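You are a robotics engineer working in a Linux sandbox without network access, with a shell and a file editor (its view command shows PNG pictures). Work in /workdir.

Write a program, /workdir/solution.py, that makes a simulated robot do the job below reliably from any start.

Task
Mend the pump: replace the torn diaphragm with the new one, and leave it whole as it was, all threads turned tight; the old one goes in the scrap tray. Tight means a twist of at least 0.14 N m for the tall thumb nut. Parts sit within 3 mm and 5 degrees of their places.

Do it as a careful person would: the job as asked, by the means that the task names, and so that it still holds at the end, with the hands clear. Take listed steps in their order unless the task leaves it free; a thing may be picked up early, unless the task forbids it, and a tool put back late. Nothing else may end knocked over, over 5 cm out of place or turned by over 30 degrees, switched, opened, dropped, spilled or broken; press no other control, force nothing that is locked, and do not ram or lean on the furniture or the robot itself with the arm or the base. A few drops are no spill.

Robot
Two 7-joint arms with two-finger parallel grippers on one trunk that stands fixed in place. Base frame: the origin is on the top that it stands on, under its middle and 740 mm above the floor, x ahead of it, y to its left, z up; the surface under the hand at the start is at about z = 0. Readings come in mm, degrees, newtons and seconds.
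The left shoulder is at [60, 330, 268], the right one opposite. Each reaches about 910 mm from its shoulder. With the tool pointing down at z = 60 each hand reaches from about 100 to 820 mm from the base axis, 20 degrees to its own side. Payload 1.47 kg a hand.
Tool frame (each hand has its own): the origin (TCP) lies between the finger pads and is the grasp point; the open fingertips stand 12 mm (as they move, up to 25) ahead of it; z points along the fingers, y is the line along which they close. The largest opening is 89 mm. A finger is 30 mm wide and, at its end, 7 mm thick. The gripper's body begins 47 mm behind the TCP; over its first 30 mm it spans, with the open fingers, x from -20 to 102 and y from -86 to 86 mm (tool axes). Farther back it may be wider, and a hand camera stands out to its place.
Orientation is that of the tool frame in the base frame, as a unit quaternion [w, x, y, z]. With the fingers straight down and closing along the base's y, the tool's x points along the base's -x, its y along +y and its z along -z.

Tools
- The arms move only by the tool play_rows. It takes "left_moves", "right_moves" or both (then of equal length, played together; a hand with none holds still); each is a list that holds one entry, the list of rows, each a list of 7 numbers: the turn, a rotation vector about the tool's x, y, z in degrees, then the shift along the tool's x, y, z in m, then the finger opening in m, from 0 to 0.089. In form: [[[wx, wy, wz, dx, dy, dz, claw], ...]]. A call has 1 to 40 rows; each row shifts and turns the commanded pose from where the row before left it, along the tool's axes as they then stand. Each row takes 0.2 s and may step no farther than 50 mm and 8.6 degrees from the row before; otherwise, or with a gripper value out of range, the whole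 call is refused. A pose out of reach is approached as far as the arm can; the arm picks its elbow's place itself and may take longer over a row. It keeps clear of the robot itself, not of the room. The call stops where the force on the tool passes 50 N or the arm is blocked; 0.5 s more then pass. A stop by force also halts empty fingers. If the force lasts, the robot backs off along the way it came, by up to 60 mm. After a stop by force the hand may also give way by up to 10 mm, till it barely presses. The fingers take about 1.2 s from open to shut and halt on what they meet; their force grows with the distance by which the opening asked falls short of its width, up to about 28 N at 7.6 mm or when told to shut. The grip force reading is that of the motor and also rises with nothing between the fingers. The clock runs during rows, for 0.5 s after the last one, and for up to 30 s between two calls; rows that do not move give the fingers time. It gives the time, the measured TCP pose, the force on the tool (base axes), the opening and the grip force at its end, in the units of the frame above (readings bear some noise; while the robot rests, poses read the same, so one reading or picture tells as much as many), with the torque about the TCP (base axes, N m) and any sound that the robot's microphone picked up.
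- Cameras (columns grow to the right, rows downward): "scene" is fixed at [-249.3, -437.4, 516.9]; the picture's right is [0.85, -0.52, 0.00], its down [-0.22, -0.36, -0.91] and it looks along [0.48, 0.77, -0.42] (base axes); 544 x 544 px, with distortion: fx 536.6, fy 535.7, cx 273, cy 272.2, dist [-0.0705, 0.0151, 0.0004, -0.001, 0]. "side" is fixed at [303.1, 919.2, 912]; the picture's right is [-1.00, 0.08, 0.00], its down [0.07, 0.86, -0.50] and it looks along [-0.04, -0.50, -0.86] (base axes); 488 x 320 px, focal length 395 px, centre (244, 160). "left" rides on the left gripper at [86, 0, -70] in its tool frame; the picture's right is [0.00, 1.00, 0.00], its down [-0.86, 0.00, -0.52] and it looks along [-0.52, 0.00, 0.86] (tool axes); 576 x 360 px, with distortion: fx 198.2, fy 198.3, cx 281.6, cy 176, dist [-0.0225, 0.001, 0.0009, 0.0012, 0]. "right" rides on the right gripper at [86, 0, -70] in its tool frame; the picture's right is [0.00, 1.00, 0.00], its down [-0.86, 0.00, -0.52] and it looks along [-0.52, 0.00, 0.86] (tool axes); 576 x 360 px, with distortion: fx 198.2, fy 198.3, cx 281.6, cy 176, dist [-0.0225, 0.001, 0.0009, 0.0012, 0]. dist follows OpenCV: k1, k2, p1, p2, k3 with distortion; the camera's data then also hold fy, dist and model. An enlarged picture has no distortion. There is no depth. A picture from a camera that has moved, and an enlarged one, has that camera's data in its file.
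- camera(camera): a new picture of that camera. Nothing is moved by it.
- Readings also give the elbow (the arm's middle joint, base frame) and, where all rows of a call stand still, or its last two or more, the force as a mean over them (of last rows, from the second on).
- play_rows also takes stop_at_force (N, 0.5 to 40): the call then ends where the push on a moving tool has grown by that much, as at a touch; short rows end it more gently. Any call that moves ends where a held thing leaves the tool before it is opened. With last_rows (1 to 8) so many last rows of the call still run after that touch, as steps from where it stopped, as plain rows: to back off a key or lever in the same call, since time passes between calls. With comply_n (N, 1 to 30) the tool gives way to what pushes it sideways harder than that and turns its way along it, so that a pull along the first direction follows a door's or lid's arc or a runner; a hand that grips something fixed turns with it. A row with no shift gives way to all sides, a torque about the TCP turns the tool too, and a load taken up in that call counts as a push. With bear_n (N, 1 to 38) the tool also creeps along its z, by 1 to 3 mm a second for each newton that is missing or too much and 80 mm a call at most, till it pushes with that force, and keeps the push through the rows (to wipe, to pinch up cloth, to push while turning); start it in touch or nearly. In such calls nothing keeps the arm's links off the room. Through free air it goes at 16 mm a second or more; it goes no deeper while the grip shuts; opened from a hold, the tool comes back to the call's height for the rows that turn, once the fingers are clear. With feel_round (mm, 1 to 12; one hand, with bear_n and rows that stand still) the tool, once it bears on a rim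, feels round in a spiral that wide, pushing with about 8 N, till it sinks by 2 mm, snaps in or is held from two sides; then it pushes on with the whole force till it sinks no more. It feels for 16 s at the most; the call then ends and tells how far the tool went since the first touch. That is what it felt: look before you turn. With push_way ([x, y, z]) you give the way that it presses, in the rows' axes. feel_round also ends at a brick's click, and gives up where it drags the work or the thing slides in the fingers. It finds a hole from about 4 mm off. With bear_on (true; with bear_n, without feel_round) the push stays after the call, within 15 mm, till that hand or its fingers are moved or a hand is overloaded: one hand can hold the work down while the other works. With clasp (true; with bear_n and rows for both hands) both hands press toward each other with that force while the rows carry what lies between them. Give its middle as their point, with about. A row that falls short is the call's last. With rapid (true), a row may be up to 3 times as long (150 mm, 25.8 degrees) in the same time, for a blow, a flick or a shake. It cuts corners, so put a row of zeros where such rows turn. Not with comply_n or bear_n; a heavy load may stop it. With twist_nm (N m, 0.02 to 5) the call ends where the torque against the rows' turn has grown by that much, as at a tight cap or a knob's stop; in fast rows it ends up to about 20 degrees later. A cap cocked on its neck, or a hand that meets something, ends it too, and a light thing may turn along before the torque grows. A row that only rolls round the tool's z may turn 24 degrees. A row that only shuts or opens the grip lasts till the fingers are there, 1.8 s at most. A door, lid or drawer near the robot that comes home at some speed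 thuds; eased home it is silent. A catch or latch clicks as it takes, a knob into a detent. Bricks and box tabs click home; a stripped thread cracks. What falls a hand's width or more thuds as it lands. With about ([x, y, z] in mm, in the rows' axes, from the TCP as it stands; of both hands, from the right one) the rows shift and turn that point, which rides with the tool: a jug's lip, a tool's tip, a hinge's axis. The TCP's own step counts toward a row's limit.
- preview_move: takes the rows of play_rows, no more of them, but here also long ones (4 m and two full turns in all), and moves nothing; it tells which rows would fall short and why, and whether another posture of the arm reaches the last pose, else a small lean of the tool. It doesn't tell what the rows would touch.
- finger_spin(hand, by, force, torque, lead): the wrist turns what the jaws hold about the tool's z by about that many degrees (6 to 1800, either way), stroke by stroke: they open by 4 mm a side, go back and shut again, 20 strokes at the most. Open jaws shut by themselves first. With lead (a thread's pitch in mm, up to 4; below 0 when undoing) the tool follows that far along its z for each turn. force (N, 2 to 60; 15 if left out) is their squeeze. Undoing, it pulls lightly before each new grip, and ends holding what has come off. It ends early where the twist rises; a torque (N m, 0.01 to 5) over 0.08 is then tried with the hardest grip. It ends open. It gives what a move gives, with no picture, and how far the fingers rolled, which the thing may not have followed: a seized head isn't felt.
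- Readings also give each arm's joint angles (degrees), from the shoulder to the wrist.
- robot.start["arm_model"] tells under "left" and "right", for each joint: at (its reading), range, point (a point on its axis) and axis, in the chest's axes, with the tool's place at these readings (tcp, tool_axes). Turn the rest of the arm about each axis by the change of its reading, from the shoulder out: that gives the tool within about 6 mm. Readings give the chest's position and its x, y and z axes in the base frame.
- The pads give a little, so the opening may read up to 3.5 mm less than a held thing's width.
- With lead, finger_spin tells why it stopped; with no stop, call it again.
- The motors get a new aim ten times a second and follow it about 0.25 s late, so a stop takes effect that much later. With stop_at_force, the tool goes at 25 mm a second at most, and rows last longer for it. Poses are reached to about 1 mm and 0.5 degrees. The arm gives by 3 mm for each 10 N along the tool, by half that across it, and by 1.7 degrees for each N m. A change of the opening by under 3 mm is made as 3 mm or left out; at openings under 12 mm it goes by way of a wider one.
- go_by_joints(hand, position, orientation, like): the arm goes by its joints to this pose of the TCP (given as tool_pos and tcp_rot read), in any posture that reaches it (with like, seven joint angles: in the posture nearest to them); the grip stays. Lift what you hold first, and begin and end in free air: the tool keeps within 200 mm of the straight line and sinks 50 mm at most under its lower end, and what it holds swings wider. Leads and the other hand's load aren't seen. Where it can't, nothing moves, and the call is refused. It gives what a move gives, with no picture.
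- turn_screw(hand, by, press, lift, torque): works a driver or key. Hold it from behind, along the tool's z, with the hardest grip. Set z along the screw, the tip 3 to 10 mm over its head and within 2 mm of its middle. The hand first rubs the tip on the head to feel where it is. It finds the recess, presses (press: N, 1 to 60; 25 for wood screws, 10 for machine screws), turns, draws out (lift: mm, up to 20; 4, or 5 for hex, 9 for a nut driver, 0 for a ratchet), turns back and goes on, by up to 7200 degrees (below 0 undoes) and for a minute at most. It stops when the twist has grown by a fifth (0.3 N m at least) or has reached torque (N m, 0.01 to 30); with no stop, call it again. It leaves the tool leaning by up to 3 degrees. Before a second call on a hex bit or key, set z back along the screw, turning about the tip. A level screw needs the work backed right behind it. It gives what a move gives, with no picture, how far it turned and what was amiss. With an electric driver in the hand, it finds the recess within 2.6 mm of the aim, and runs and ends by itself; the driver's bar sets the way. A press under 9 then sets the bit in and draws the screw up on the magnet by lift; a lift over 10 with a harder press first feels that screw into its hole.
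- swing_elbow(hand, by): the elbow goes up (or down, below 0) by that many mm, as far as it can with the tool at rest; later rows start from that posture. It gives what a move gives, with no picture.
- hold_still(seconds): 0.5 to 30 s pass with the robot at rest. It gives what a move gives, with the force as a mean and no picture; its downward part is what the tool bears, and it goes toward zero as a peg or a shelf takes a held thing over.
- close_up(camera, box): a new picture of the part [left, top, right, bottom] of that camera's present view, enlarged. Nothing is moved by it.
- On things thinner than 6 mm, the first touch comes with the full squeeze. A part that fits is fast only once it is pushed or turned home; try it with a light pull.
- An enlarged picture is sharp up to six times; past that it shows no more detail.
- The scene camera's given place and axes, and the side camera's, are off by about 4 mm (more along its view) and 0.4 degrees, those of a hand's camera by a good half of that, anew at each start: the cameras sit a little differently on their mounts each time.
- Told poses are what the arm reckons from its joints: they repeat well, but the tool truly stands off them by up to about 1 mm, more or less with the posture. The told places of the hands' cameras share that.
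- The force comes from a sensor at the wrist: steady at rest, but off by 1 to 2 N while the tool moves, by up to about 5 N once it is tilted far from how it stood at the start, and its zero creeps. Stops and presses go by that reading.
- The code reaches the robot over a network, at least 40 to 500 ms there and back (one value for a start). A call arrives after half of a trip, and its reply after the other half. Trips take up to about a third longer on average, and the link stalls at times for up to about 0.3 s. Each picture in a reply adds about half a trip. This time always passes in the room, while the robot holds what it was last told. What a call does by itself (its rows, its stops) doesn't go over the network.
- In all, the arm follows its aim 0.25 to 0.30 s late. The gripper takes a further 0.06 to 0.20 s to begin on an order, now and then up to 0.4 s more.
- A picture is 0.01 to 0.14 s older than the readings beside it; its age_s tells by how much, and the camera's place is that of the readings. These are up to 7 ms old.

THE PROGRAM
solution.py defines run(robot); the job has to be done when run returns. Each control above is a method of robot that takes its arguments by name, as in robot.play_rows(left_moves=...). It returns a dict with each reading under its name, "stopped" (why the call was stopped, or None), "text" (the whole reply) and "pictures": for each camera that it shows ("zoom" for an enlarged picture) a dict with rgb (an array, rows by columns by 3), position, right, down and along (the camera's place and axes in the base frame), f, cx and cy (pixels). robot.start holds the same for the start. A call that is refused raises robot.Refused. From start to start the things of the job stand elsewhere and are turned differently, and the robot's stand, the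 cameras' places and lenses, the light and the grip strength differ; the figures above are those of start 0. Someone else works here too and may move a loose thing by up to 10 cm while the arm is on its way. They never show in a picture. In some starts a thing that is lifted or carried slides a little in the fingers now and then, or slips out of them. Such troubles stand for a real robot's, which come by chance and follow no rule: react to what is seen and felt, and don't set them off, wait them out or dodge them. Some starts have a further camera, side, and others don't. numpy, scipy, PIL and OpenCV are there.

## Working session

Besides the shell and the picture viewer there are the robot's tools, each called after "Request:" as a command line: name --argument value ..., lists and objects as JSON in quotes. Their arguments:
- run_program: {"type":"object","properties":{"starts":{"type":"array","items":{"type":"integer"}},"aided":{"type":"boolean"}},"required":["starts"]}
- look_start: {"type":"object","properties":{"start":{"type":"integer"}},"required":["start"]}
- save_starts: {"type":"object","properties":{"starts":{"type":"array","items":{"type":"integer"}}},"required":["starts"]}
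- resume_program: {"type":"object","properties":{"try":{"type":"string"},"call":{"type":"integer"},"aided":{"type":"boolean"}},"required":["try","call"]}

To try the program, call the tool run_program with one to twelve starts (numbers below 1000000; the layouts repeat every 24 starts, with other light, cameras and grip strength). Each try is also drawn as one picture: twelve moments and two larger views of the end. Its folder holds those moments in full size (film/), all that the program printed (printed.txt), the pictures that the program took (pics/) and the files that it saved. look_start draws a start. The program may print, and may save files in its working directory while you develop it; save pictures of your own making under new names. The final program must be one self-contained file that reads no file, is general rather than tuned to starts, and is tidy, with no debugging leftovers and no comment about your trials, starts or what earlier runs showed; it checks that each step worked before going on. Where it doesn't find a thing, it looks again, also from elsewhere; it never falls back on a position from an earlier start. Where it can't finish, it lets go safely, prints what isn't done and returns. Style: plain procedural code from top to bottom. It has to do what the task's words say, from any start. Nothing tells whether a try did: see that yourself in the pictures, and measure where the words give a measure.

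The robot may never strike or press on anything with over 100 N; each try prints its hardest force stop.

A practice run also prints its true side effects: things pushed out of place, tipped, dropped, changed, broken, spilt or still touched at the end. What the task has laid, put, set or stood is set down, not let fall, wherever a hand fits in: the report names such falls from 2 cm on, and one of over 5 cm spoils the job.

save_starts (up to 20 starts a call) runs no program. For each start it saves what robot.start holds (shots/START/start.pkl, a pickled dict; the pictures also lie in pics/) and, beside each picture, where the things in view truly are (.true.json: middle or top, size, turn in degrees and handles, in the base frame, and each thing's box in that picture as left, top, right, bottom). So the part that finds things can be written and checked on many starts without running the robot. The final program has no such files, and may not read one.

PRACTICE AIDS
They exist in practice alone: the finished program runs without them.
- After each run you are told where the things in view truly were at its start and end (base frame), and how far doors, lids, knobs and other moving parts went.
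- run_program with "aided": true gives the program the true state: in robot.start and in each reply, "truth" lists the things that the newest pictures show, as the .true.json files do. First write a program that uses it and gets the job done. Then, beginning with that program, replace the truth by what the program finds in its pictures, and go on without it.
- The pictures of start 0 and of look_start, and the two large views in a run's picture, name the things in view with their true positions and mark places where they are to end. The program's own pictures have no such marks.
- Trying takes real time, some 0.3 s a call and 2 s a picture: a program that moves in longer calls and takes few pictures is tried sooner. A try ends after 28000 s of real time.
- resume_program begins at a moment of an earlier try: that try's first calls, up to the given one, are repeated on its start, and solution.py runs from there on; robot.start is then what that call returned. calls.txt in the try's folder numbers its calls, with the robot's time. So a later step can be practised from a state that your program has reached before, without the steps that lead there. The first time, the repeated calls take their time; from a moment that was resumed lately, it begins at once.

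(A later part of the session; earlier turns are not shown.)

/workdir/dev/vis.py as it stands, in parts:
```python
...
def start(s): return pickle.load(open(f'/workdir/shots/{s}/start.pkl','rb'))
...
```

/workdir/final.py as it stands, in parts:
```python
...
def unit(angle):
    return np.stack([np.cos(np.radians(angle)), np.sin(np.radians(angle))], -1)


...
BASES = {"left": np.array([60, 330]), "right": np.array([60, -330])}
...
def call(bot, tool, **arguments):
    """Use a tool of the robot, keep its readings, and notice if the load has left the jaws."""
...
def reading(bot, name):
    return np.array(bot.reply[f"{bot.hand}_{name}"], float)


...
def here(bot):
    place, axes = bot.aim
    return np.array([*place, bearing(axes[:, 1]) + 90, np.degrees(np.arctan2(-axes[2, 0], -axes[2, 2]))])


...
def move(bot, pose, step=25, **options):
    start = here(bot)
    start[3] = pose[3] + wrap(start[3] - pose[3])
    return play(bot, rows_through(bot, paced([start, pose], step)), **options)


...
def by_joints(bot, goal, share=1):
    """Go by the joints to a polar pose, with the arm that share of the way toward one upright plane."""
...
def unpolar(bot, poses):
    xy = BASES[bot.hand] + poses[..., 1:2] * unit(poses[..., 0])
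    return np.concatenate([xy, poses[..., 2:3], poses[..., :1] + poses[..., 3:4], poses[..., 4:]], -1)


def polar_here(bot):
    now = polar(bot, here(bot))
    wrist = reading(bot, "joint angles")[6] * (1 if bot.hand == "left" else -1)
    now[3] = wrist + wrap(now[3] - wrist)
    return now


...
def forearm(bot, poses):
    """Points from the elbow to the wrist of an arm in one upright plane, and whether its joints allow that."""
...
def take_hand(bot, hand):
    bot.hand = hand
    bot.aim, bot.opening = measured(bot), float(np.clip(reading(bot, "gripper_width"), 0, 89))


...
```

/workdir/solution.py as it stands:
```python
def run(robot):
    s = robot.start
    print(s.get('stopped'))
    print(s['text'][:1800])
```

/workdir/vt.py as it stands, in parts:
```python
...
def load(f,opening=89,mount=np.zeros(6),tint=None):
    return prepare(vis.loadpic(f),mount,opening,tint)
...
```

Request:
resume_program --try "042_start3330" --call 319

```text
start 3330: the program ran to its end; ended at 706 s after 0 calls; force stops 0; side effects: none; picture: runs/045_start3330/film.png
truly, at the start (base frame, mm): vacuum pump middle [234.0, 285.0, 78.0], turned -135.0 degrees; new diaphragm middle [-181.0, 19.0, 25.0], turned -140.0 degrees; valve plate middle [192.0, 243.0, 119.0], turned -135.0 degrees; pump head middle [186.0, 238.0, 139.0], turned -135.0 degrees; tall thumb nut middle [219.0, 215.0, 154.0], turned -135.0 degrees; tall thumb nut middle [205.0, 279.0, 154.0], turned -135.0 degrees; tall thumb nut middle [155.0, 229.0, 154.0], turned -135.0 degrees; scrap top [279.0, 550.0, 4.0], turned -158.0 degrees; pump leaflet middle [378.0, 31.0, 133.0], turned -135.0 degrees; scrap tray middle [279.0, 550.0, 13.0], turned -158.0 degrees
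truly, at the end (base frame, mm): vacuum pump middle [234.0, 285.0, 78.0], turned -135.0 degrees; new diaphragm middle [193.0, 242.0, 107.0], turned -33.0 degrees; valve plate middle [469.0, 545.0, 14.0], turned -77.0 degrees; pump head middle [467.0, 385.0, 18.0], turned -97.0 degrees; tall thumb nut middle [181.0, 66.0, 13.0], turned -29.0 degrees; tall thumb nut middle [335.0, 222.0, 13.0], turned 61.0 degrees; tall thumb nut middle [286.0, 162.0, 13.0], turned -173.0 degrees; torn diaphragm middle [281.0, 547.0, 11.0], turned -60.0 degrees; scrap top [279.0, 550.0, 4.0], turned -158.0 degrees; pump leaflet middle [378.0, 31.0, 133.0], turned -135.0 degrees; scrap tray middle [279.0, 550.0, 13.0], turned -158.0 degrees
None
time: 705.6
left_tool_pos: [197.2, 236.7, 201.3]
left_tcp_rot: [-0.049, 0.925, -0.361, -0.111]
left_ft_force: [-1.1, -0.8, -0.6]
left_mean force: [-1.1, -0.85, -0.6]
left_torque: [0.13, -0.12, -0.07]
left_gripper_width: 25.2
left_grasp_force: 0.0
left_joint angles: [-79.6, 77.9, 135.9, 156.0, -34.1, 106.1, 42.9]
left_elbow: [145.9, 597.0, 365.8]
right_tool_pos: [157.0, -215.9, 540.3]
right_tcp_rot: [-0.001, 0.735, -0.678, -0.001]
right_ft_force: [0.4, 0.4, 1.1]
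right_mean force: [0.33, 0.53, 1.05]
right_torque: [-0.06, 0.04, 0.04]
right_gripper_width: 88.8
right_grasp_force: 0.1
right_joint angles: [43.8, -41.9, 1.6, 95.5, 1.6, 126.3, 131.4]
right_elbow: [-54.0, -436.9, 520.8]
left joints allow a turn about the tool's z of: [40.0, -170.0]
chest position: [0.0, 0.0, 267.8]
chest axes: [[1.0, 0.0, 0.0], [0.0, 1.0, 0.0], [0.0, 0.0, 1.0]]
```

```bash
cd /workdir; for f in runs/0[2-4]*/log.txt; do s=$(echo $f | sed 's/.*start\([0-9]*\).*/\1/'); awk -v f=$f -v l=$((s%24)) '/STRAIGHT/{a=$3<0?-$3:$3; n++; if(a>45)b++; if(a>70)c++; if(a>100)d++; if(a>m)m=a} END{if(m>45)print "L"l, f, "n",n, ">45",b+0, ">70",c+0, ">100",d+0, "max",m}' $f; done | sort -V | head -90
cat > dev/swing_test.py <<'EOF'


def run(robot):
    s = robot.start
    bot = SimpleNamespace(robot=robot, reply=s, held=None)
    take_hand(bot, 'left')
    J = lambda: reading(bot, 'joint angles').round().tolist()
    print('start', here(bot).round(), polar_here(bot).round(), J(), 'elbow', reading(bot, 'elbow'))
    print([(j['at'], j['range']) for j in s['arm_model']['left']['joints']] if 'arm_model' in s else s.keys())
    for k in range(4):
        t = bot.reply['time']
        r = call(bot, 'swing_elbow', hand='left', by=300); print('swing up', J(), reading(bot, 'elbow'), reading(bot, 'tool_pos'), round(r['time'] - t, 1), r['text'][:200].replace('\n', ' '))
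EOF
python3 - <<'EOF'
import pickle,glob
p=sorted(glob.glob('/workdir/shots/*/start.pkl'))[0]
s=pickle.load(open(p,'rb'))
import pprint; pprint.pprint(s['arm_model']['left'], width=200)
EOF
cat final.py dev/swing_test.py > solution.py
```

```text
L1 runs/022_start1/log.txt n 10 >45 1 >70 1 >100 1 max 102
L1 runs/024_start1033/log.txt n 20 >45 2 >70 0 >100 0 max 68
L3 runs/022_start3/log.txt n 17 >45 4 >70 2 >100 1 max 110
L3 runs/024_start1035/log.txt n 90 >45 36 >70 1 >100 0 max 82
L3 runs/025_start2403/log.txt n 16 >45 1 >70 1 >100 0 max 72
L3 runs/028_start2475/log.txt n 21 >45 2 >70 0 >100 0 max 50
L3 runs/029_start2523/log.txt n 15 >45 2 >70 0 >100 0 max 50
L3 runs/031_start2547/log.txt n 15 >45 1 >70 0 >100 0 max 66
L3 runs/034_start3123/log.txt n 15 >45 2 >70 0 >100 0 max 51
L3 runs/035_start3147/log.txt n 16 >45 2 >70 0 >100 0 max 52
L3 runs/036_start3171/log.txt n 13 >45 1 >70 0 >100 0 max 53
L3 runs/038_start3195/log.txt n 15 >45 3 >70 0 >100 0 max 53
L5 runs/022_start5/log.txt n 15 >45 3 >70 1 >100 1 max 108
L5 runs/025_start2405/log.txt n 24 >45 9 >70 9 >100 8 max 160
L5 runs/028_start2453/log.txt n 8 >45 1 >70 1 >100 1 max 124
L5 runs/028_start2477/log.txt n 13 >45 2 >70 2 >100 1 max 123
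L5 runs/029_start2525/log.txt n 30 >45 1 >70 0 >100 0 max 46
L8 runs/025_start2408/log.txt n 11 >45 2 >70 0 >100 0 max 47
L8 runs/038_start3200/log.txt n 39 >45 1 >70 0 >100 0 max 46
L9 runs/022_start9/log.txt n 23 >45 9 >70 4 >100 0 max 94
L9 runs/027_start2457/log.txt n 28 >45 14 >70 8 >100 1 max 104
L9 runs/029_start2505/log.txt n 29 >45 12 >70 10 >100 0 max 94
L9 runs/034_start3129/log.txt n 27 >45 14 >70 11 >100 0 max 94
L9 runs/041_start3249/log.txt n 18 >45 5 >70 2 >100 0 max 94
L9 runs/041_start3273/log.txt n 18 >45 5 >70 2 >100 0 max 94
L9 runs/041_start3297/log.txt n 14 >45 4 >70 2 >100 0 max 95
L12 runs/022_start12/log.txt n 11 >45 1 >70 0 >100 0 max 68
L13 runs/022_start13/log.txt n 11 >45 3 >70 1 >100 0 max 91
L13 runs/028_start2485/log.txt n 14 >45 1 >70 0 >100 0 max 47
L15 runs/028_start2487/log.txt n 11 >45 1 >70 1 >100 1 max 121
L16 runs/023_start1024/log.txt n 264 >45 233 >70 231 >100 2 max 123
L17 runs/023_start1025/log.txt n 10 >45 1 >70 0 >100 0 max 62
L17 runs/024_start1025/log.txt n 33 >45 17 >70 16 >100 0 max 84
L17 runs/028_start2489/log.txt n 16 >45 1 >70 0 >100 0 max 47
L18 runs/022_start18/log.txt n 21 >45 6 >70 3 >100 2 max 107
L18 runs/023_start1026/log.txt n 25 >45 2 >70 0 >100 0 max 49
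L18 runs/024_start1026/log.txt n 14 >45 4 >70 0 >100 0 max 69
L18 runs/025_start2418/log.txt n 17 >45 2 >70 2 >100 2 max 110
L19 runs/022_start19/log.txt n 16 >45 4 >70 1 >100 0 max 71
L19 runs/024_start1027/log.txt n 34 >45 1 >70 0 >100 0 max 52
L20 runs/022_start20/log.txt n 15 >45 7 >70 4 >100 4 max 146
L20 runs/023_start1028/log.txt n 19 >45 2 >70 1 >100 1 max 112
L20 runs/024_start1028/log.txt n 78 >45 8 >70 0 >100 0 max 60
L20 runs/025_start2420/log.txt n 16 >45 1 >70 0 >100 0 max 62
L20 runs/028_start2492/log.txt n 15 >45 5 >70 0 >100 0 max 60
L20 runs/035_start3164/log.txt n 19 >45 1 >70 0 >100 0 max 55
L21 runs/022_start21/log.txt n 13 >45 3 >70 0 >100 0 max 60
L21 runs/024_start1029/log.txt n 102 >45 2 >70 0 >100 0 max 58
L21 runs/031_start2565/log.txt n 35 >45 1 >70 0 >100 0 max 46
L22 runs/022_start22/log.txt n 15 >45 4 >70 3 >100 1 max 106
L22 runs/024_start1030/log.txt n 20 >45 1 >70 0 >100 0 max 48
L22 runs/025_start2422/log.txt n 16 >45 2 >70 0 >100 0 max 62
L22 runs/031_start2566/log.txt n 12 >45 1 >70 0 >100 0 max 47
L22 runs/034_start3142/log.txt n 12 >45 1 >70 0 >100 0 max 51
L22 runs/038_start3214/log.txt n 11 >45 1 >70 0 >100 0 max 53
L23 runs/022_start23/log.txt n 8 >45 3 >70 1 >100 0 max 85
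{'at': [-47.5, -28.19, 19.65, 118.1, 9.11, 88.68, 149.72],
 'axis': [[0.0, 0.0, -1.0], [-0.7372, 0.6756, 0.0], [0.3191, 0.3482, -0.8814], [-0.494, 0.8548, 0.1589], [-0.8638, -0.5034, 0.0227], [-0.5035, 0.864, 0.0006], [0.0, -0.0007, 1.0]],
 'point': [[60.0, 330.0, 0.0], [60.0, 330.0, 0.0], [-33.5, 228.0, 258.3], [9.0, 248.2, 281.6], [312.5, 410.8, 350.3], [312.5, 410.8, 350.3], [378.2, 449.1, 253.4]],
 'range': [[-175.0, 175.0], [-116.0, 118.0], [-175.0, 175.0], [-3.0, 181.0], [-175.0, 175.0], [-95.0, 178.0], [-175.0, 175.0]],
 'slides': [False, False, False, False, False, False, False],
 'tcp': [378.2, 449.2, 103.6],
 'tool_axes': [[-1.0, 0.0009, 0.0], [0.0009, 1.0, 0.0007], [0.0, 0.0007, -1.0]]}
```

```bash
cd /workdir; sed -i "/arm_model/d" dev/swing_test.py; cat final.py dev/swing_test.py > solution.py; for d in runs/03*_start* runs/04[12]*_start*; do s=${d##*start}; if [ $((s%24)) = 18 ]; then echo $d $(grep -c go_by_joints $d/calls.txt) $(awk '{ if ($4=="go_by_joints") {n++; if(n>m)m=n} else n=0} END{print "longest", m}' $d/calls.txt); fi; done; echo; for d in runs/039*_start* runs/042*_start* runs/030*_start*; do s=${d##*start}; echo L$((s%24)) $d $(awk 'NR>25{ if ($4=="go_by_joints") {n++} else {if(n>2)printf "%d ", n; n=0}}' $d/calls.txt); done | sort -V
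```

```text
runs/030_start3018 62 longest 7
runs/042_start3330 62 longest 7

L0 runs/030_start3000 3 3 3
L0 runs/042_start3312
L1 runs/030_start3001 3 3
L1 runs/042_start3313 3 3
L2 runs/039_start3218 3
L3 runs/039_start3219 3
L4 runs/030_start3004 3
L4 runs/042_start3316 3
L5 runs/039_start3221 3 3
L6 runs/030_start3006 3 3
L6 runs/042_start3318 3
L7 runs/039_start3223 3 3
L8 runs/030_start3008
L8 runs/042_start3320 3 3
L9 runs/039_start3225 3 3 4 3
L10 runs/039_start3226 3 3
L11 runs/030_start3011 3 3
L11 runs/042_start3323 3 3 3 3
L12 runs/039_start3228 3
L13 runs/030_start3013
L13 runs/042_start3325
L14 runs/030_start3014 3 3
L14 runs/042_start3326 3 4 3 4 3
L15 runs/039_start3231 3
L16 runs/039_start3232 3
L17 runs/030_start3017 3 3
L17 runs/042_start3329 3 3
L18 runs/030_start3018 3 3 3 4 7
L18 runs/042_start3330 3 4 7 4
L19 runs/030_start3019 3
L19 runs/042_start3331 4
L20 runs/039_start3236 3 3
L21 runs/030_start3021 3 3
L21 runs/042_start3333 3
L22 runs/039_start3238 3
L23 runs/039_start3239 3
```

Request:
resume_program --try "042_start3330" --call 319

```text
start 3330: the program ran to its end; ended at 711 s after 4 calls; force stops 0; side effects: none; picture: runs/046_start3330/film.png
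truly, at the start (base frame, mm): vacuum pump middle [234.0, 285.0, 78.0], turned -135.0 degrees; new diaphragm middle [-181.0, 19.0, 25.0], turned -140.0 degrees; valve plate middle [192.0, 243.0, 119.0], turned -135.0 degrees; pump head middle [186.0, 238.0, 139.0], turned -135.0 degrees; tall thumb nut middle [219.0, 215.0, 154.0], turned -135.0 degrees; tall thumb nut middle [205.0, 279.0, 154.0], turned -135.0 degrees; tall thumb nut middle [155.0, 229.0, 154.0], turned -135.0 degrees; scrap top [279.0, 550.0, 4.0], turned -158.0 degrees; pump leaflet middle [378.0, 31.0, 133.0], turned -135.0 degrees; scrap tray middle [279.0, 550.0, 13.0], turned -158.0 degrees
truly, at the end (base frame, mm): vacuum pump middle [234.0, 285.0, 78.0], turned -135.0 degrees; new diaphragm middle [193.0, 242.0, 107.0], turned -33.0 degrees; valve plate middle [469.0, 545.0, 14.0], turned -77.0 degrees; pump head middle [467.0, 385.0, 18.0], turned -97.0 degrees; tall thumb nut middle [181.0, 66.0, 13.0], turned -29.0 degrees; tall thumb nut middle [335.0, 222.0, 13.0], turned 61.0 degrees; tall thumb nut middle [286.0, 162.0, 13.0], turned -173.0 degrees; torn diaphragm middle [281.0, 547.0, 11.0], turned -60.0 degrees; scrap top [279.0, 550.0, 4.0], turned -158.0 degrees; pump leaflet middle [378.0, 31.0, 133.0], turned -135.0 degrees; scrap tray middle [279.0, 550.0, 13.0], turned -158.0 degrees
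start [197. 237. 201. -43.  14.] [-34. 166. 201.  -8.  14.] [-80.0, 78.0, 136.0, 156.0, -34.0, 106.0, 43.0] elbow [145.9 597.  365.8]
swing up [-126.0, 54.0, 166.0, 160.0, -11.0, 88.0, 6.0] [-48.8 505.1 482. ] [197.1 236.7 201.1] 1.6 time: 707.2 left_tool_pos: [197.1, 236.7, 201.1] left_tcp_rot: [-0.05, 0.924, -0.361, -0.111] left_ft_force: [-1.0, -0.9, -0.5] left_torque: [0.15, -0.1, -0.05] left_gripper_width: 25.2 left_grasp_for
swing up [-135.0, 52.0, 174.0, 160.0, -6.0, 86.0, -0.0] [-77.9 475.  488.1] [197.2 236.7 201.2] 1.2 time: 708.4 left_tool_pos: [197.2, 236.7, 201.2] left_tcp_rot: [-0.049, 0.925, -0.361, -0.111] left_ft_force: [-1.0, -0.7, -0.8] left_torque: [0.13, -0.1, -0.05] left_gripper_width: 25.2 left_grasp_fo
swing up [-135.0, 52.0, 174.0, 160.0, -6.0, 86.0, -0.0] [-77.8 475.9 488.3] [197.2 236.7 201.3] 1.1 time: 709.5 left_tool_pos: [197.2, 236.7, 201.3] left_tcp_rot: [-0.049, 0.925, -0.361, -0.111] left_ft_force: [-1.2, -0.6, -0.7] left_torque: [0.11, -0.12, -0.06] left_gripper_width: 25.2 left_grasp_f
swing up [-135.0, 52.0, 174.0, 160.0, -6.0, 86.0, -0.0] [-77.8 475.9 488.3] [197.2 236.7 201.3] 1.0 time: 710.5 left_tool_pos: [197.2, 236.7, 201.3] left_tcp_rot: [-0.049, 0.925, -0.361, -0.111] left_ft_force: [-1.2, -0.7, -0.7] left_torque: [0.13, -0.12, -0.05] left_gripper_width: 25.2 left_grasp_f
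```

```bash
cd /workdir; sed -n 285,304p runs/042_start3330/calls.txt | tr '\n' ';'; echo; grep -h "STRAIGHT -\?\(9[0-9]\|1[0-9][0-9]\)" runs/02[5-9]*/log.txt runs/0[34]*/log.txt | sed 's/  */ /g' | head -40
cat > dev/print_test.py <<'EOF'
def run(robot):
    s = robot.start
    print(s.get('stopped'), s['left_tool_pos'], s['left_tcp_rot'], s['left_joint angles'], s['left_elbow'])
EOF
cp dev/print_test.py solution.py
```

```text
285 646.8 s play_rows;286 647.2 s preview_move;287 650.9 s play_rows;288 652.0 s go_by_joints;289 652.9 s go_by_joints;290 653.9 s go_by_joints;291 654.7 s close_up;292 656.0 s play_rows;293 658.5 s play_rows;294 660.0 s play_rows;295 661.6 s play_rows;296 662.6 s go_by_joints;297 663.5 s go_by_joints;298 664.4 s go_by_joints;299 665.4 s go_by_joints;300 667.2 s preview_move;301 671.0 s play_rows;302 673.5 s preview_move;303 676.4 s play_rows;304 677.5 s go_by_joints;
 458.1 STRAIGHT 107 -> [ 27. -42. 94. 130. 51. 59. 8.]
 609.5 STRAIGHT 106 -> [ 24. -24. 102. 132. 32. 47. -38.]
 621.3 STRAIGHT 109 -> [ 18. -26. 109. 133. 36. 44. -40.]
 627.6 STRAIGHT 109 -> [ 16. -24. 110. 133. 34. 43. -39.]
 641.4 STRAIGHT 101 -> [ 28. -25. 98. 134. 34. 48. -40.]
 646.6 STRAIGHT 97 -> [ 29. -25. 98. 134. 34. 48. -40.]
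 657.9 STRAIGHT 105 -> [ 22. -25. 106. 135. 36. 44. -41.]
 674.5 STRAIGHT 160 -> [-15. 80. 144. 152. -36. 103. 37.]
 699.1 STRAIGHT 128 -> [ 69. -33. 2. 145. 1. 68. -9.]
 648.5 STRAIGHT 105 -> [ 22. -20. 104. 130. 20. 59. -26.]
 662.3 STRAIGHT 110 -> [ 26. -56. 93. 127. 54. 75. -50.]
 521.2 STRAIGHT 90 -> [ 36. -11. 90. 143. 18. 38. 36.]
 521.2 STRAIGHT 90 -> [ 36. -11. 90. 143. 18. 38. 36.]
 565.0 STRAIGHT 104 -> [ 24. -13. 104. 145. 23. 34. 18.]
 494.6 STRAIGHT 124 -> [124. 21. 4. 110. -2. 49. -14.]
 442.4 STRAIGHT 123 -> [ 11. -66. 93. 110. 68. 80. 3.]
 511.2 STRAIGHT 121 -> [130. 24. 4. 108. -2. 48. 17.]
 568.3 STRAIGHT 94 -> [ 32. -7. 94. 144. 12. 36. 42.]
 568.3 STRAIGHT 94 -> [ 32. -7. 94. 144. 12. 36. 42.]
 568.3 STRAIGHT 94 -> [ 32. -7. 94. 144. 12. 36. 42.]
 568.3 STRAIGHT 94 -> [ 32. -7. 94. 144. 12. 36. 42.]
 568.3 STRAIGHT 94 -> [ 32. -7. 94. 144. 12. 36. 42.]
 568.3 STRAIGHT 94 -> [ 32. -7. 94. 144. 12. 36. 42.]
 568.3 STRAIGHT 94 -> [ 32. -7. 94. 144. 12. 36. 42.]
 568.3 STRAIGHT 94 -> [ 32. -7. 94. 144. 12. 36. 42.]
 568.3 STRAIGHT 94 -> [ 32. -7. 94. 144. 12. 36. 42.]
 502.8 STRAIGHT 94 -> [ 32. -9. 94. 144. 15. 36. 39.]
 502.8 STRAIGHT 94 -> [ 32. -9. 94. 144. 15. 36. 39.]
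 502.8 STRAIGHT 94 -> [ 32. -9. 94. 144. 15. 36. 39.]
 502.8 STRAIGHT 94 -> [ 32. -9. 94. 144. 15. 36. 39.]
 502.8 STRAIGHT 94 -> [ 32. -9. 94. 144. 15. 36. 39.]
 502.8 STRAIGHT 94 -> [ 32. -9. 94. 144. 15. 36. 39.]
 502.8 STRAIGHT 94 -> [ 32. -9. 94. 144. 15. 36. 39.]
 502.8 STRAIGHT 94 -> [ 32. -9. 94. 144. 15. 36. 39.]
 502.8 STRAIGHT 94 -> [ 32. -9. 94. 144. 15. 36. 39.]
 502.8 STRAIGHT 94 -> [ 32. -9. 94. 144. 15. 36. 39.]
 548.7 STRAIGHT 94 -> [ 31. -7. 94. 144. 13. 36. 41.]
 534.3 STRAIGHT 94 -> [ 31. -7. 94. 144. 13. 36. 41.]
 508.9 STRAIGHT 95 -> [ 30. -8. 95. 144. 13. 36. 41.]
```

Request:
resume_program --try "042_start3330" --call 301

```text
start 3330: the program ran to its end; ended at 668 s after 0 calls; force stops 0; side effects: dp diaphragm is still touched; picture: runs/047_start3330/film.png
truly, at the start (base frame, mm): vacuum pump middle [234.0, 285.0, 78.0], turned -135.0 degrees; new diaphragm middle [-181.0, 19.0, 25.0], turned -140.0 degrees; valve plate middle [192.0, 243.0, 119.0], turned -135.0 degrees; pump head middle [186.0, 238.0, 139.0], turned -135.0 degrees; tall thumb nut middle [219.0, 215.0, 154.0], turned -135.0 degrees; tall thumb nut middle [205.0, 279.0, 154.0], turned -135.0 degrees; tall thumb nut middle [155.0, 229.0, 154.0], turned -135.0 degrees; scrap top [279.0, 550.0, 4.0], turned -158.0 degrees; pump leaflet middle [378.0, 31.0, 133.0], turned -135.0 degrees; scrap tray middle [279.0, 550.0, 13.0], turned -158.0 degrees
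truly, at the end (base frame, mm): vacuum pump middle [234.0, 285.0, 78.0], turned -135.0 degrees; new diaphragm middle [48.0, 171.0, 55.0], turned -105.0 degrees; valve plate middle [469.0, 545.0, 14.0], turned -77.0 degrees; pump head middle [467.0, 385.0, 18.0], turned -97.0 degrees; tall thumb nut middle [181.0, 66.0, 13.0], turned -29.0 degrees; tall thumb nut middle [335.0, 222.0, 13.0], turned 61.0 degrees; tall thumb nut middle [286.0, 162.0, 13.0], turned -173.0 degrees; torn diaphragm middle [281.0, 547.0, 11.0], turned -60.0 degrees; scrap top [279.0, 550.0, 4.0], turned -158.0 degrees; spares board middle [-181.0, 18.0, 9.0], turned -140.0 degrees; pump leaflet middle [378.0, 31.0, 133.0], turned -135.0 degrees
None [45.9, 166.5, 80.4] [0.087, -0.556, 0.824, 0.063] [-51.5, 49.6, 141.5, 174.7, -32.7, 65.8, 10.8] [208.2, 462.9, 489.0]
```

Request:
resume_program --try "042_start3330" --call 303

```text
start 3330: the program ran to its end; ended at 672 s after 0 calls; force stops 0; side effects: dp diaphragm is still touched; picture: runs/048_start3330/film.png
truly, at the start (base frame, mm): vacuum pump middle [234.0, 285.0, 78.0], turned -135.0 degrees; new diaphragm middle [-181.0, 19.0, 25.0], turned -140.0 degrees; valve plate middle [192.0, 243.0, 119.0], turned -135.0 degrees; pump head middle [186.0, 238.0, 139.0], turned -135.0 degrees; tall thumb nut middle [219.0, 215.0, 154.0], turned -135.0 degrees; tall thumb nut middle [205.0, 279.0, 154.0], turned -135.0 degrees; tall thumb nut middle [155.0, 229.0, 154.0], turned -135.0 degrees; scrap top [279.0, 550.0, 4.0], turned -158.0 degrees; pump leaflet middle [378.0, 31.0, 133.0], turned -135.0 degrees; scrap tray middle [279.0, 550.0, 13.0], turned -158.0 degrees
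truly, at the end (base frame, mm): vacuum pump middle [234.0, 285.0, 78.0], turned -135.0 degrees; new diaphragm middle [149.0, 172.0, 178.0], turned -68.0 degrees; valve plate middle [469.0, 545.0, 14.0], turned -77.0 degrees; pump head middle [467.0, 385.0, 18.0], turned -97.0 degrees; tall thumb nut middle [181.0, 66.0, 13.0], turned -29.0 degrees; tall thumb nut middle [335.0, 222.0, 13.0], turned 61.0 degrees; tall thumb nut middle [286.0, 162.0, 13.0], turned -173.0 degrees; torn diaphragm middle [281.0, 547.0, 11.0], turned -60.0 degrees; scrap top [279.0, 550.0, 4.0], turned -158.0 degrees; pump leaflet middle [378.0, 31.0, 133.0], turned -135.0 degrees; spares board middle [-181.0, 18.0, 9.0], turned -140.0 degrees; scrap tray middle [279.0, 550.0, 13.0], turned -158.0 degrees
None [150.2, 168.3, 203.6] [-0.064, 0.791, -0.602, -0.087] [-72.8, 59.8, 145.9, 156.3, -25.2, 91.7, 19.2] [156.2, 542.9, 453.0]
```

Request:
resume_program --try "042_start3330" --call 310

```text
start 3330: the program ran to its end; ended at 679 s after 0 calls; force stops 0; side effects: dp diaphragm is still touched; picture: runs/049_start3330/film.png
truly, at the start (base frame, mm): vacuum pump middle [234.0, 285.0, 78.0], turned -135.0 degrees; new diaphragm middle [-181.0, 19.0, 25.0], turned -140.0 degrees; valve plate middle [192.0, 243.0, 119.0], turned -135.0 degrees; pump head middle [186.0, 238.0, 139.0], turned -135.0 degrees; tall thumb nut middle [219.0, 215.0, 154.0], turned -135.0 degrees; tall thumb nut middle [205.0, 279.0, 154.0], turned -135.0 degrees; tall thumb nut middle [155.0, 229.0, 154.0], turned -135.0 degrees; scrap top [279.0, 550.0, 4.0], turned -158.0 degrees; pump leaflet middle [378.0, 31.0, 133.0], turned -135.0 degrees; scrap tray middle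 [279.0, 550.0, 13.0], turned -158.0 degrees
truly, at the end (base frame, mm): vacuum pump middle [234.0, 285.0, 78.0], turned -135.0 degrees; new diaphragm middle [148.0, 173.0, 180.0], turned -67.0 degrees; valve plate middle [469.0, 545.0, 14.0], turned -77.0 degrees; pump head middle [467.0, 385.0, 18.0], turned -97.0 degrees; tall thumb nut middle [181.0, 66.0, 13.0], turned -29.0 degrees; tall thumb nut middle [335.0, 222.0, 13.0], turned 61.0 degrees; tall thumb nut middle [286.0, 162.0, 13.0], turned -173.0 degrees; torn diaphragm middle [281.0, 547.0, 11.0], turned -60.0 degrees; scrap top [279.0, 550.0, 4.0], turned -158.0 degrees; pump leaflet middle [378.0, 31.0, 133.0], turned -135.0 degrees; spares board middle [-181.0, 18.0, 9.0], turned -140.0 degrees; scrap tray middle [279.0, 550.0, 13.0], turned -158.0 degrees
None [149.5, 168.5, 205.2] [-0.064, 0.792, -0.601, -0.083] [-37.1, 90.1, 132.2, 152.1, -41.6, 116.4, 50.8] [317.2, 475.9, 303.0]
```

```bash
cd /workdir; cat > dev/inward_test.py <<'EOF'


def run(robot):
    s = robot.start
    bot = SimpleNamespace(robot=robot, reply=s, held=None)
    take_hand(bot, 'left')
    bot.opening = 0
    J = lambda: reading(bot, 'joint angles').round().tolist()
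    def flat_j2():
        e = forearm(bot, here(bot))[0][0]
        r = (e[:2] - BASES['left']) @ unit(polar_here(bot)[0])
        return round(np.degrees(np.arcsin(r / 298)) - 10.2)
    print('start', here(bot).round(), polar_here(bot).round(), J(), 'elbow', reading(bot, 'elbow'), 'flat j2', flat_j2())
    for k in range(5):
        print('step in', move(bot, unpolar(bot, polar_here(bot) + [0, -45, 0, 0, 0]), 15), polar_here(bot).round(), J(), 'flat j2', flat_j2())
        pose, drift = polar_here(bot), abs(reading(bot, "joint angles")[2])
        for left in range(int(drift / 20) + (drift > 20), 0, -1):
            t = bot.reply['time']
            ok = by_joints(bot, pose, 1 / left)
            print('   ', ok, J(), round(bot.reply['time'] - t, 1))
EOF
cat final.py dev/inward_test.py > solution.py
```

```text
(no output)
```

Request:
resume_program --try "042_start3330" --call 295

```text
start 3330: the program ran to its end; ended at 678 s after 13 calls; force stops 0; side effects: dp diaphragm is still touched; picture: runs/050_start3330/film.png
truly, at the start (base frame, mm): vacuum pump middle [234.0, 285.0, 78.0], turned -135.0 degrees; new diaphragm middle [-181.0, 19.0, 25.0], turned -140.0 degrees; valve plate middle [192.0, 243.0, 119.0], turned -135.0 degrees; pump head middle [186.0, 238.0, 139.0], turned -135.0 degrees; tall thumb nut middle [219.0, 215.0, 154.0], turned -135.0 degrees; tall thumb nut middle [205.0, 279.0, 154.0], turned -135.0 degrees; tall thumb nut middle [155.0, 229.0, 154.0], turned -135.0 degrees; scrap top [279.0, 550.0, 4.0], turned -158.0 degrees; pump leaflet middle [378.0, 31.0, 133.0], turned -135.0 degrees; scrap tray middle [279.0, 550.0, 13.0], turned -158.0 degrees
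truly, at the end (base frame, mm): vacuum pump middle [234.0, 285.0, 78.0], turned -135.0 degrees; new diaphragm middle [-41.0, 196.0, 55.0], turned -141.0 degrees; valve plate middle [469.0, 545.0, 14.0], turned -77.0 degrees; pump head middle [467.0, 385.0, 18.0], turned -97.0 degrees; tall thumb nut middle [181.0, 66.0, 13.0], turned -29.0 degrees; tall thumb nut middle [335.0, 222.0, 13.0], turned 61.0 degrees; tall thumb nut middle [286.0, 162.0, 13.0], turned -173.0 degrees; torn diaphragm middle [281.0, 547.0, 11.0], turned -60.0 degrees; scrap top [279.0, 550.0, 4.0], turned -158.0 degrees; spares board middle [-181.0, 18.0, 9.0], turned -140.0 degrees; pump leaflet middle [378.0, 31.0, 133.0], turned -135.0 degrees
start [-184.   16.   81.  212.   12.] [-128.  398.   81.  -20.   12.] [22.0, -29.0, 105.0, 131.0, 28.0, 57.0, -41.0] elbow [-100.8  340.9  518. ] flat j2 8
step in None [-128.  353.   81.  -20.   12.] [38.0, -25.0, 92.0, 140.0, 26.0, 54.0, -39.0] flat j2 1
    True [38.0, -23.0, 92.0, 141.0, 24.0, 53.0, -38.0] 1.0
    True [61.0, 2.0, 68.0, 141.0, -7.0, 50.0, -13.0] 1.8
    True [76.0, 1.0, 53.0, 142.0, -6.0, 50.0, -14.0] 1.3
    True [76.0, 1.0, 53.0, 142.0, -6.0, 50.0, -14.0] 1.3
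    True [76.0, 1.0, 53.0, 142.0, -6.0, 50.0, -14.0] 1.9
step in None [-128.  308.   81.  -20.   12.] [79.0, -12.0, 52.0, 150.0, 7.0, 48.0, -24.0] flat j2 -7
    True [93.0, -9.0, 37.0, 151.0, 2.0, 48.0, -20.0] 1.3
    True [106.0, -8.0, 24.0, 151.0, -1.0, 48.0, -18.0] 1.2
    True [120.0, -8.0, 10.0, 151.0, -3.0, 48.0, -16.0] 1.3
step in None [-128.  262.   81.  -20.   12.] [125.0, -16.0, 5.0, 159.0, -3.0, 48.0, -16.0] flat j2 -16
step in None [-128.  217.   81.  -20.   12.] [126.0, -27.0, 6.0, 168.0, -1.0, 51.0, -17.0] flat j2 -27
step in None [-128.  172.   81.  -20.   12.] [127.0, -41.0, 6.0, 176.0, 0.0, 56.0, -17.0] flat j2 -40
```

Request:
resume_program --try "042_start3330" --call 299

```text
start 3330: the program ran to its end; ended at 681 s after 13 calls; force stops 0; side effects: dp diaphragm is still touched; picture: runs/051_start3330/film.png
truly, at the start (base frame, mm): vacuum pump middle [234.0, 285.0, 78.0], turned -135.0 degrees; new diaphragm middle [-181.0, 19.0, 25.0], turned -140.0 degrees; valve plate middle [192.0, 243.0, 119.0], turned -135.0 degrees; pump head middle [186.0, 238.0, 139.0], turned -135.0 degrees; tall thumb nut middle [219.0, 215.0, 154.0], turned -135.0 degrees; tall thumb nut middle [205.0, 279.0, 154.0], turned -135.0 degrees; tall thumb nut middle [155.0, 229.0, 154.0], turned -135.0 degrees; scrap top [279.0, 550.0, 4.0], turned -158.0 degrees; pump leaflet middle [378.0, 31.0, 133.0], turned -135.0 degrees; scrap tray middle [279.0, 550.0, 13.0], turned -158.0 degrees
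truly, at the end (base frame, mm): vacuum pump middle [234.0, 285.0, 78.0], turned -135.0 degrees; new diaphragm middle [-41.0, 196.0, 55.0], turned -141.0 degrees; valve plate middle [469.0, 545.0, 14.0], turned -77.0 degrees; pump head middle [467.0, 385.0, 18.0], turned -97.0 degrees; tall thumb nut middle [181.0, 66.0, 13.0], turned -29.0 degrees; tall thumb nut middle [335.0, 222.0, 13.0], turned 61.0 degrees; tall thumb nut middle [286.0, 162.0, 13.0], turned -173.0 degrees; torn diaphragm middle [281.0, 547.0, 11.0], turned -60.0 degrees; scrap top [279.0, 550.0, 4.0], turned -158.0 degrees; spares board middle [-181.0, 18.0, 9.0], turned -140.0 degrees; pump leaflet middle [378.0, 31.0, 133.0], turned -135.0 degrees
start [-184.   16.   80.  212.   12.] [-128.  398.   80.  -20.   12.] [23.0, -32.0, 104.0, 130.0, 31.0, 58.0, -43.0] elbow [-110.8  347.9  511. ] flat j2 8
step in None [-128.  353.   80.  -20.   12.] [38.0, -28.0, 92.0, 140.0, 29.0, 55.0, -42.0] flat j2 1
    True [38.0, -27.0, 92.0, 140.0, 28.0, 55.0, -41.0] 1.0
    True [38.0, -25.0, 92.0, 140.0, 26.0, 54.0, -39.0] 1.0
    True [65.0, 2.0, 65.0, 142.0, -7.0, 50.0, -13.0] 1.8
    True [82.0, 1.0, 48.0, 142.0, -6.0, 49.0, -14.0] 1.5
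    True [82.0, 1.0, 48.0, 142.0, -6.0, 49.0, -14.0] 1.8
step in None [-128.  307.   80.  -20.   12.] [84.0, -10.0, 47.0, 150.0, 5.0, 48.0, -22.0] flat j2 -7
    True [96.0, -9.0, 34.0, 150.0, 2.0, 48.0, -20.0] 1.2
    True [109.0, -8.0, 21.0, 150.0, -1.0, 48.0, -18.0] 1.1
    True [123.0, -7.0, 7.0, 151.0, -4.0, 48.0, -15.0] 1.3
step in None [-128.  262.   80.  -20.   12.] [123.0, -16.0, 8.0, 159.0, -2.0, 48.0, -16.0] flat j2 -16
step in None [-128.  217.   80.  -20.   12.] [126.0, -27.0, 6.0, 168.0, -1.0, 51.0, -17.0] flat j2 -27
step in None [-128.  172.   80.  -20.   12.] [127.0, -40.0, 6.0, 176.0, 0.0, 56.0, -17.0] flat j2 -40
```

```bash
cd /workdir; cp solution_042.py solution.py; cat sheet.py; ls runs/042_start3323/pics | grep png | tr '\n' ' '; echo; ls runs/042_start3326/pics | grep png | tr '\n' ' '; echo; cat runs/042_start3323/printed.txt runs/042_start3326/printed.txt; sed -n 1,151p src/a_shapes.py | sed -n 60,151p
```

```text
import sys, glob, re
from PIL import Image, ImageDraw
rows = [a.split(':') for a in sys.argv[2:]]
W = Image.new('RGB', (256 * 6, 160 * len(rows)))
for r, (start, first) in enumerate(rows):
    fs = sorted(glob.glob(f'runs/{sys.argv[1]}_start{start}/pics/*_zoom.png'), key=lambda f: int(re.search(r'/(\d+)_zoom', f)[1]))
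    fs = [f for f in fs if int(re.search(r'/(\d+)_zoom', f)[1]) >= int(first)][:6]
    for c, f in enumerate(fs):
        im = Image.open(f).convert('RGB').resize((256, 160)); ImageDraw.Draw(im).text((3, 3), f'{start} {f[-12:-9]}', fill=(255, 255, 0))
        W.paste(im, (256 * c, 160 * r))
W.save('pics/sheet_extra.png')
000_left.png 000_right.png 000_scene.png 000_side.png 003_left.png 006_left.png 008_left.png 011_left.png 014_right.png 017_right.png 019_right.png 022_right.png 034_left.png 037_left.png 039_left.png 042_left.png 046_zoom.png 047_zoom.png 048_left.png 053_zoom.png 054_left.png 060_zoom.png 061_left.png 067_zoom.png 068_left.png 078_zoom.png 094_zoom.png 110_zoom.png 139_zoom.png 152_zoom.png 156_zoom.png 184_zoom.png 197_zoom.png 202_zoom.png 229_zoom.png 242_zoom.png 246_zoom.png 255_zoom.png 259_zoom.png 265_zoom.png 271_zoom.png 276_zoom.png 290_zoom.png 299_zoom.png 310_zoom.png 315_zoom.png 327_zoom.png 336_zoom.png 340_zoom.png 349_zoom.png 354_zoom.png 362_zoom.png 366_zoom.png 375_zoom.png 380_zoom.png 388_zoom.png 393_zoom.png 402_zoom.png 406_zoom.png 414_zoom.png 418_zoom.png 427_zoom.png 432_zoom.png 440_zoom.png 445_zoom.png 453_zoom.png 458_zoom.png 466_zoom.png 471_zoom.png 
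000_left.png 000_right.png 000_scene.png 000_side.png 003_left.png 006_left.png 008_left.png 011_left.png 014_right.png 017_right.png 019_right.png 022_right.png 029_left.png 032_left.png 034_left.png 037_left.png 043_zoom.png 044_zoom.png 045_left.png 051_zoom.png 052_left.png 059_zoom.png 060_left.png 066_zoom.png 067_left.png 075_zoom.png 090_zoom.png 108_zoom.png 138_zoom.png 152_zoom.png 156_zoom.png 182_zoom.png 196_zoom.png 200_zoom.png 226_zoom.png 239_zoom.png 243_zoom.png 255_zoom.png 259_zoom.png 277_zoom.png 288_zoom.png 305_zoom.png 310_zoom.png 322_zoom.png 330_zoom.png 345_zoom.png 358_zoom.png 359_zoom.png 371_zoom.png 378_zoom.png 379_zoom.png 390_zoom.png 397_zoom.png 398_zoom.png 407_zoom.png 440_zoom.png 447_zoom.png 448_zoom.png 456_zoom.png 492_zoom.png 493_zoom.png 496_zoom.png 497_zoom.png 500_zoom.png 501_zoom.png 506_zoom.png 509_zoom.png 515_zoom.png 520_zoom.png 527_zoom.png 533_zoom.png 536_zoom.png 541_zoom.png 542_zoom.png 547_zoom.png 550_zoom.png 551_zoom.png 554_zoom.png 559_zoom.png 562_zoom.png 569_zoom.png 574_zoom.png 583_zoom.png 592_zoom.png 597_zoom.png 602_zoom.png 605_zoom.png 612_zoom.png 617_zoom.png 622_zoom.png 625_zoom.png 630_zoom.png 643_zoom.png 650_zoom.png 651_zoom.png 659_zoom.png 689_zoom.png 690_zoom.png 693_zoom.png 694_zoom.png 697_zoom.png 698_zoom.png 703_zoom.png 706_zoom.png 711_zoom.png 716_zoom.png 724_zoom.png 730_zoom.png 733_zoom.png 738_zoom.png 739_zoom.png 742_zoom.png 745_zoom.png 746_zoom.png 749_zoom.png 754_zoom.png 757_zoom.png 763_zoom.png 769_zoom.png 779_zoom.png 786_zoom.png 789_zoom.png 794_zoom.png 797_zoom.png 802_zoom.png 805_zoom.png 810_zoom.png 813_zoom.png 816_zoom.png 
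Stopped: the new diaphragm doesn't go into its place. Not done: fit the new diaphragm, fit the valve plate, fit the pump head, fit the first nut, fit the second nut, fit the third nut
Stopped: the second nut isn't found. Not done: fit the second nut

def side_gap(solid, points):
    x = np.abs(points[..., 0] - solid.x) - solid.half_x
    y = np.abs(points[..., 1] - solid.y) - solid.half_y
    return np.hypot(np.maximum(x, 0), np.maximum(y, 0)) + np.minimum(np.maximum(x, y), 0) - solid.radius


def gap(solids, points):
    """Distance from each point to the nearest solid, below zero inside. Flat marks don't count."""
    least = np.full(points.shape[:-1], np.inf)
    for s in solids:
        if s.high > s.low:
            side, up = side_gap(s, points), np.maximum(s.low - points[..., 2], points[..., 2] - s.high)
            outside = np.hypot(np.maximum(side, 0), np.maximum(up, 0))
            least = np.minimum(least, outside + np.minimum(np.maximum(side, up), 0))
    return least


def outline(solid, height, spacing):
    """Points round a solid at one height, and the bearings of their outward normals."""
    if solid.radius:
        normals = np.linspace(0, 360, int(np.clip(6.3 * solid.radius / spacing, 12, 72)), endpoint=False)
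        points = solid.radius * unit(normals)
    else:
        half, points, normals = np.array([solid.half_x, solid.half_y]), [], []
        for normal in (0, 90, 180, 270):
            count = int(np.clip(2 * np.abs(unit(normal + 90)) @ half / spacing, 2, 14))
            points += [half * (unit(normal) + k * unit(normal + 90)) for k in np.linspace(-0.8, 0.8, count)]
            normals += [normal] * count
    return np.column_stack([np.add(points, [solid.x, solid.y]), np.full(len(points), height)]), np.array(normals)


def corners(solids, pose):
    """For each solid, points round its foot and its top."""
    return [to_base(pose, np.vstack([outline(s, z, 8)[0] for z in (s.low, s.high)])) for s in solids]


STUDS = 39.2 * unit(np.array([90, 205, 335]))
STUD_TOP = 155
LOOSE = 6
UPRIGHT, LYING, UPSIDE_DOWN = 0, 76, 180
MARK = (0, -44.8)

PUMP = [block(230, 110, 0, 8, "dark", (-60, 0)),
        block(92, 92, 8, 90, "case", sharp=False),
        block(98, 82, 8, 76, "blue", (-96, 0), sharp=False),
        block(98, 56, 76, 90, "blue", (-96, 0), sharp=False),
        block(24, 76, 8, 90, "dark", (-157, 0), sharp=False),
        block(43, 43, 90, 112, "dark", (-86, 0), sharp=False),
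        disc(48, 90, 105, "metal"),
        disc(29.5, 105, 105, "metal"),
        *[disc(2.9, 105, STUD_TOP, None, at) for at in STUDS]]
PLATE = [disc(48, 0, 16, "metal"),
         *[disc(3.8, 16, 16, None, at) for at in STUDS],
         block(6, 6.4, 16, 16, "red", MARK),
         block(38, 16, 16, 27, "brass"),
         *[disc(5.2, 27, 27, "dark", (x, 0)) for x in (-10, 10)]]
HEAD = [disc(48, 0, 20, "metal"),
        *[disc(3.8, 20, 20, None, at) for at in STUDS],
        block(6, 6.4, 20, 20, "red", MARK),
        *[disc(4, 6, 14, "brass", r * unit(25), sharp=False) for r in (53, 59, 65)],
        disc(12.6, 21, 35, "dark")]
NUT = [disc(6.7, 0, 16.5, "dark"), disc(10.8, 16.5, 26, "dark"), disc(3.4, 26, 26, "dark")]
NEW = [disc(28, 0, 4.5, "dark"), disc(10.6, 4.5, 14.5, "metal")]
TORN = [disc(28, 0, 4.5, "worn"), disc(10.6, 4.5, 14.5, "metal")]
TABLE = [block(1360, 800, 0, 0, "table")]
BOARD = [block(100, 100, 0, 18, "wood")]
TRAY = [block(130, 110, 0, 4, "red", sharp=False),
        *[block(130, 3, 4, 25, "red", (0, y)) for y in (-53.5, 53.5)],
        *[block(3, 110, 4, 25, "red", (x, 0)) for x in (-63.5, 63.5)]]
LEAFLET = [block(420, 193, 0, 3, None),
           *[block(420, 156 - 0.566 * z, z, z + 33, "print", (0, 0.283 * z - 18), False) for z in range(3, 232, 33)],
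           block(420, 3, 262, 265, None, (0, 54)),
           *[block(30, 30, z, z, "plain", (x, 0.566 * z - 96), False) for z in (69, 135, 201) for x in (-245, 245)],
           block(400, 12, 300, 300, "plain", (0, 74), False)]

# A part's place on the pump; the TCP's height over its underside; the jaws' opening before the grip, in it,
# and before a rough grip; the hand's yaws against the part that grip it, and those that fit between the studs.
Part = namedtuple("Part", "shape seat grip opening width wide yaws pump_yaws")
TOWARD_STUDS = (90, 212, 328)
BETWEEN_STUDS = (*TOWARD_STUDS, 270, 32, 148)
NUTS = ("first nut", "second nut", "third nut")
PARTS = {
    "torn diaphragm": Part(TORN, (0, 0, 100), 31, 30, 15.5, 72, None, BETWEEN_STUDS),
    "new diaphragm": Part(NEW, (0, 0, 100), 31, 30, 15.5, 38, None, BETWEEN_STUDS),
    "valve plate": Part(PLATE, (0, 0, 105), 41.5, 25, 16, 52, (0, 180), (0, 180)),
    "pump head": Part(HEAD, (0, 0, 121), 46.5, 38, 26, 46, range(0, 360, 30), range(0, 360, 30)),
    **{name: Part(NUT, (*at, 141), 26, 31, 21.6, 38, None, bearing(at) + np.array([-25, 0, 25, 155, 180, 205]))
       for name, at in zip(NUTS, STUDS)},
}
SHAPES = {"pump": PUMP, "tray": TRAY, "board": BOARD, "leaflet": LEAFLET,
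          **{name: part.shape for name, part in PARTS.items()}}
```

```bash
cd /workdir; python3 sheet.py 042 3323:276 3323:336 3323:388; cp pics/sheet_extra.png pics/s3323.png; python3 sheet.py 042 3326:322 3326:379 3326:448 3326:500 3326:533; cp pics/sheet_extra.png pics/s3326.png
```

```text
(no output)
```

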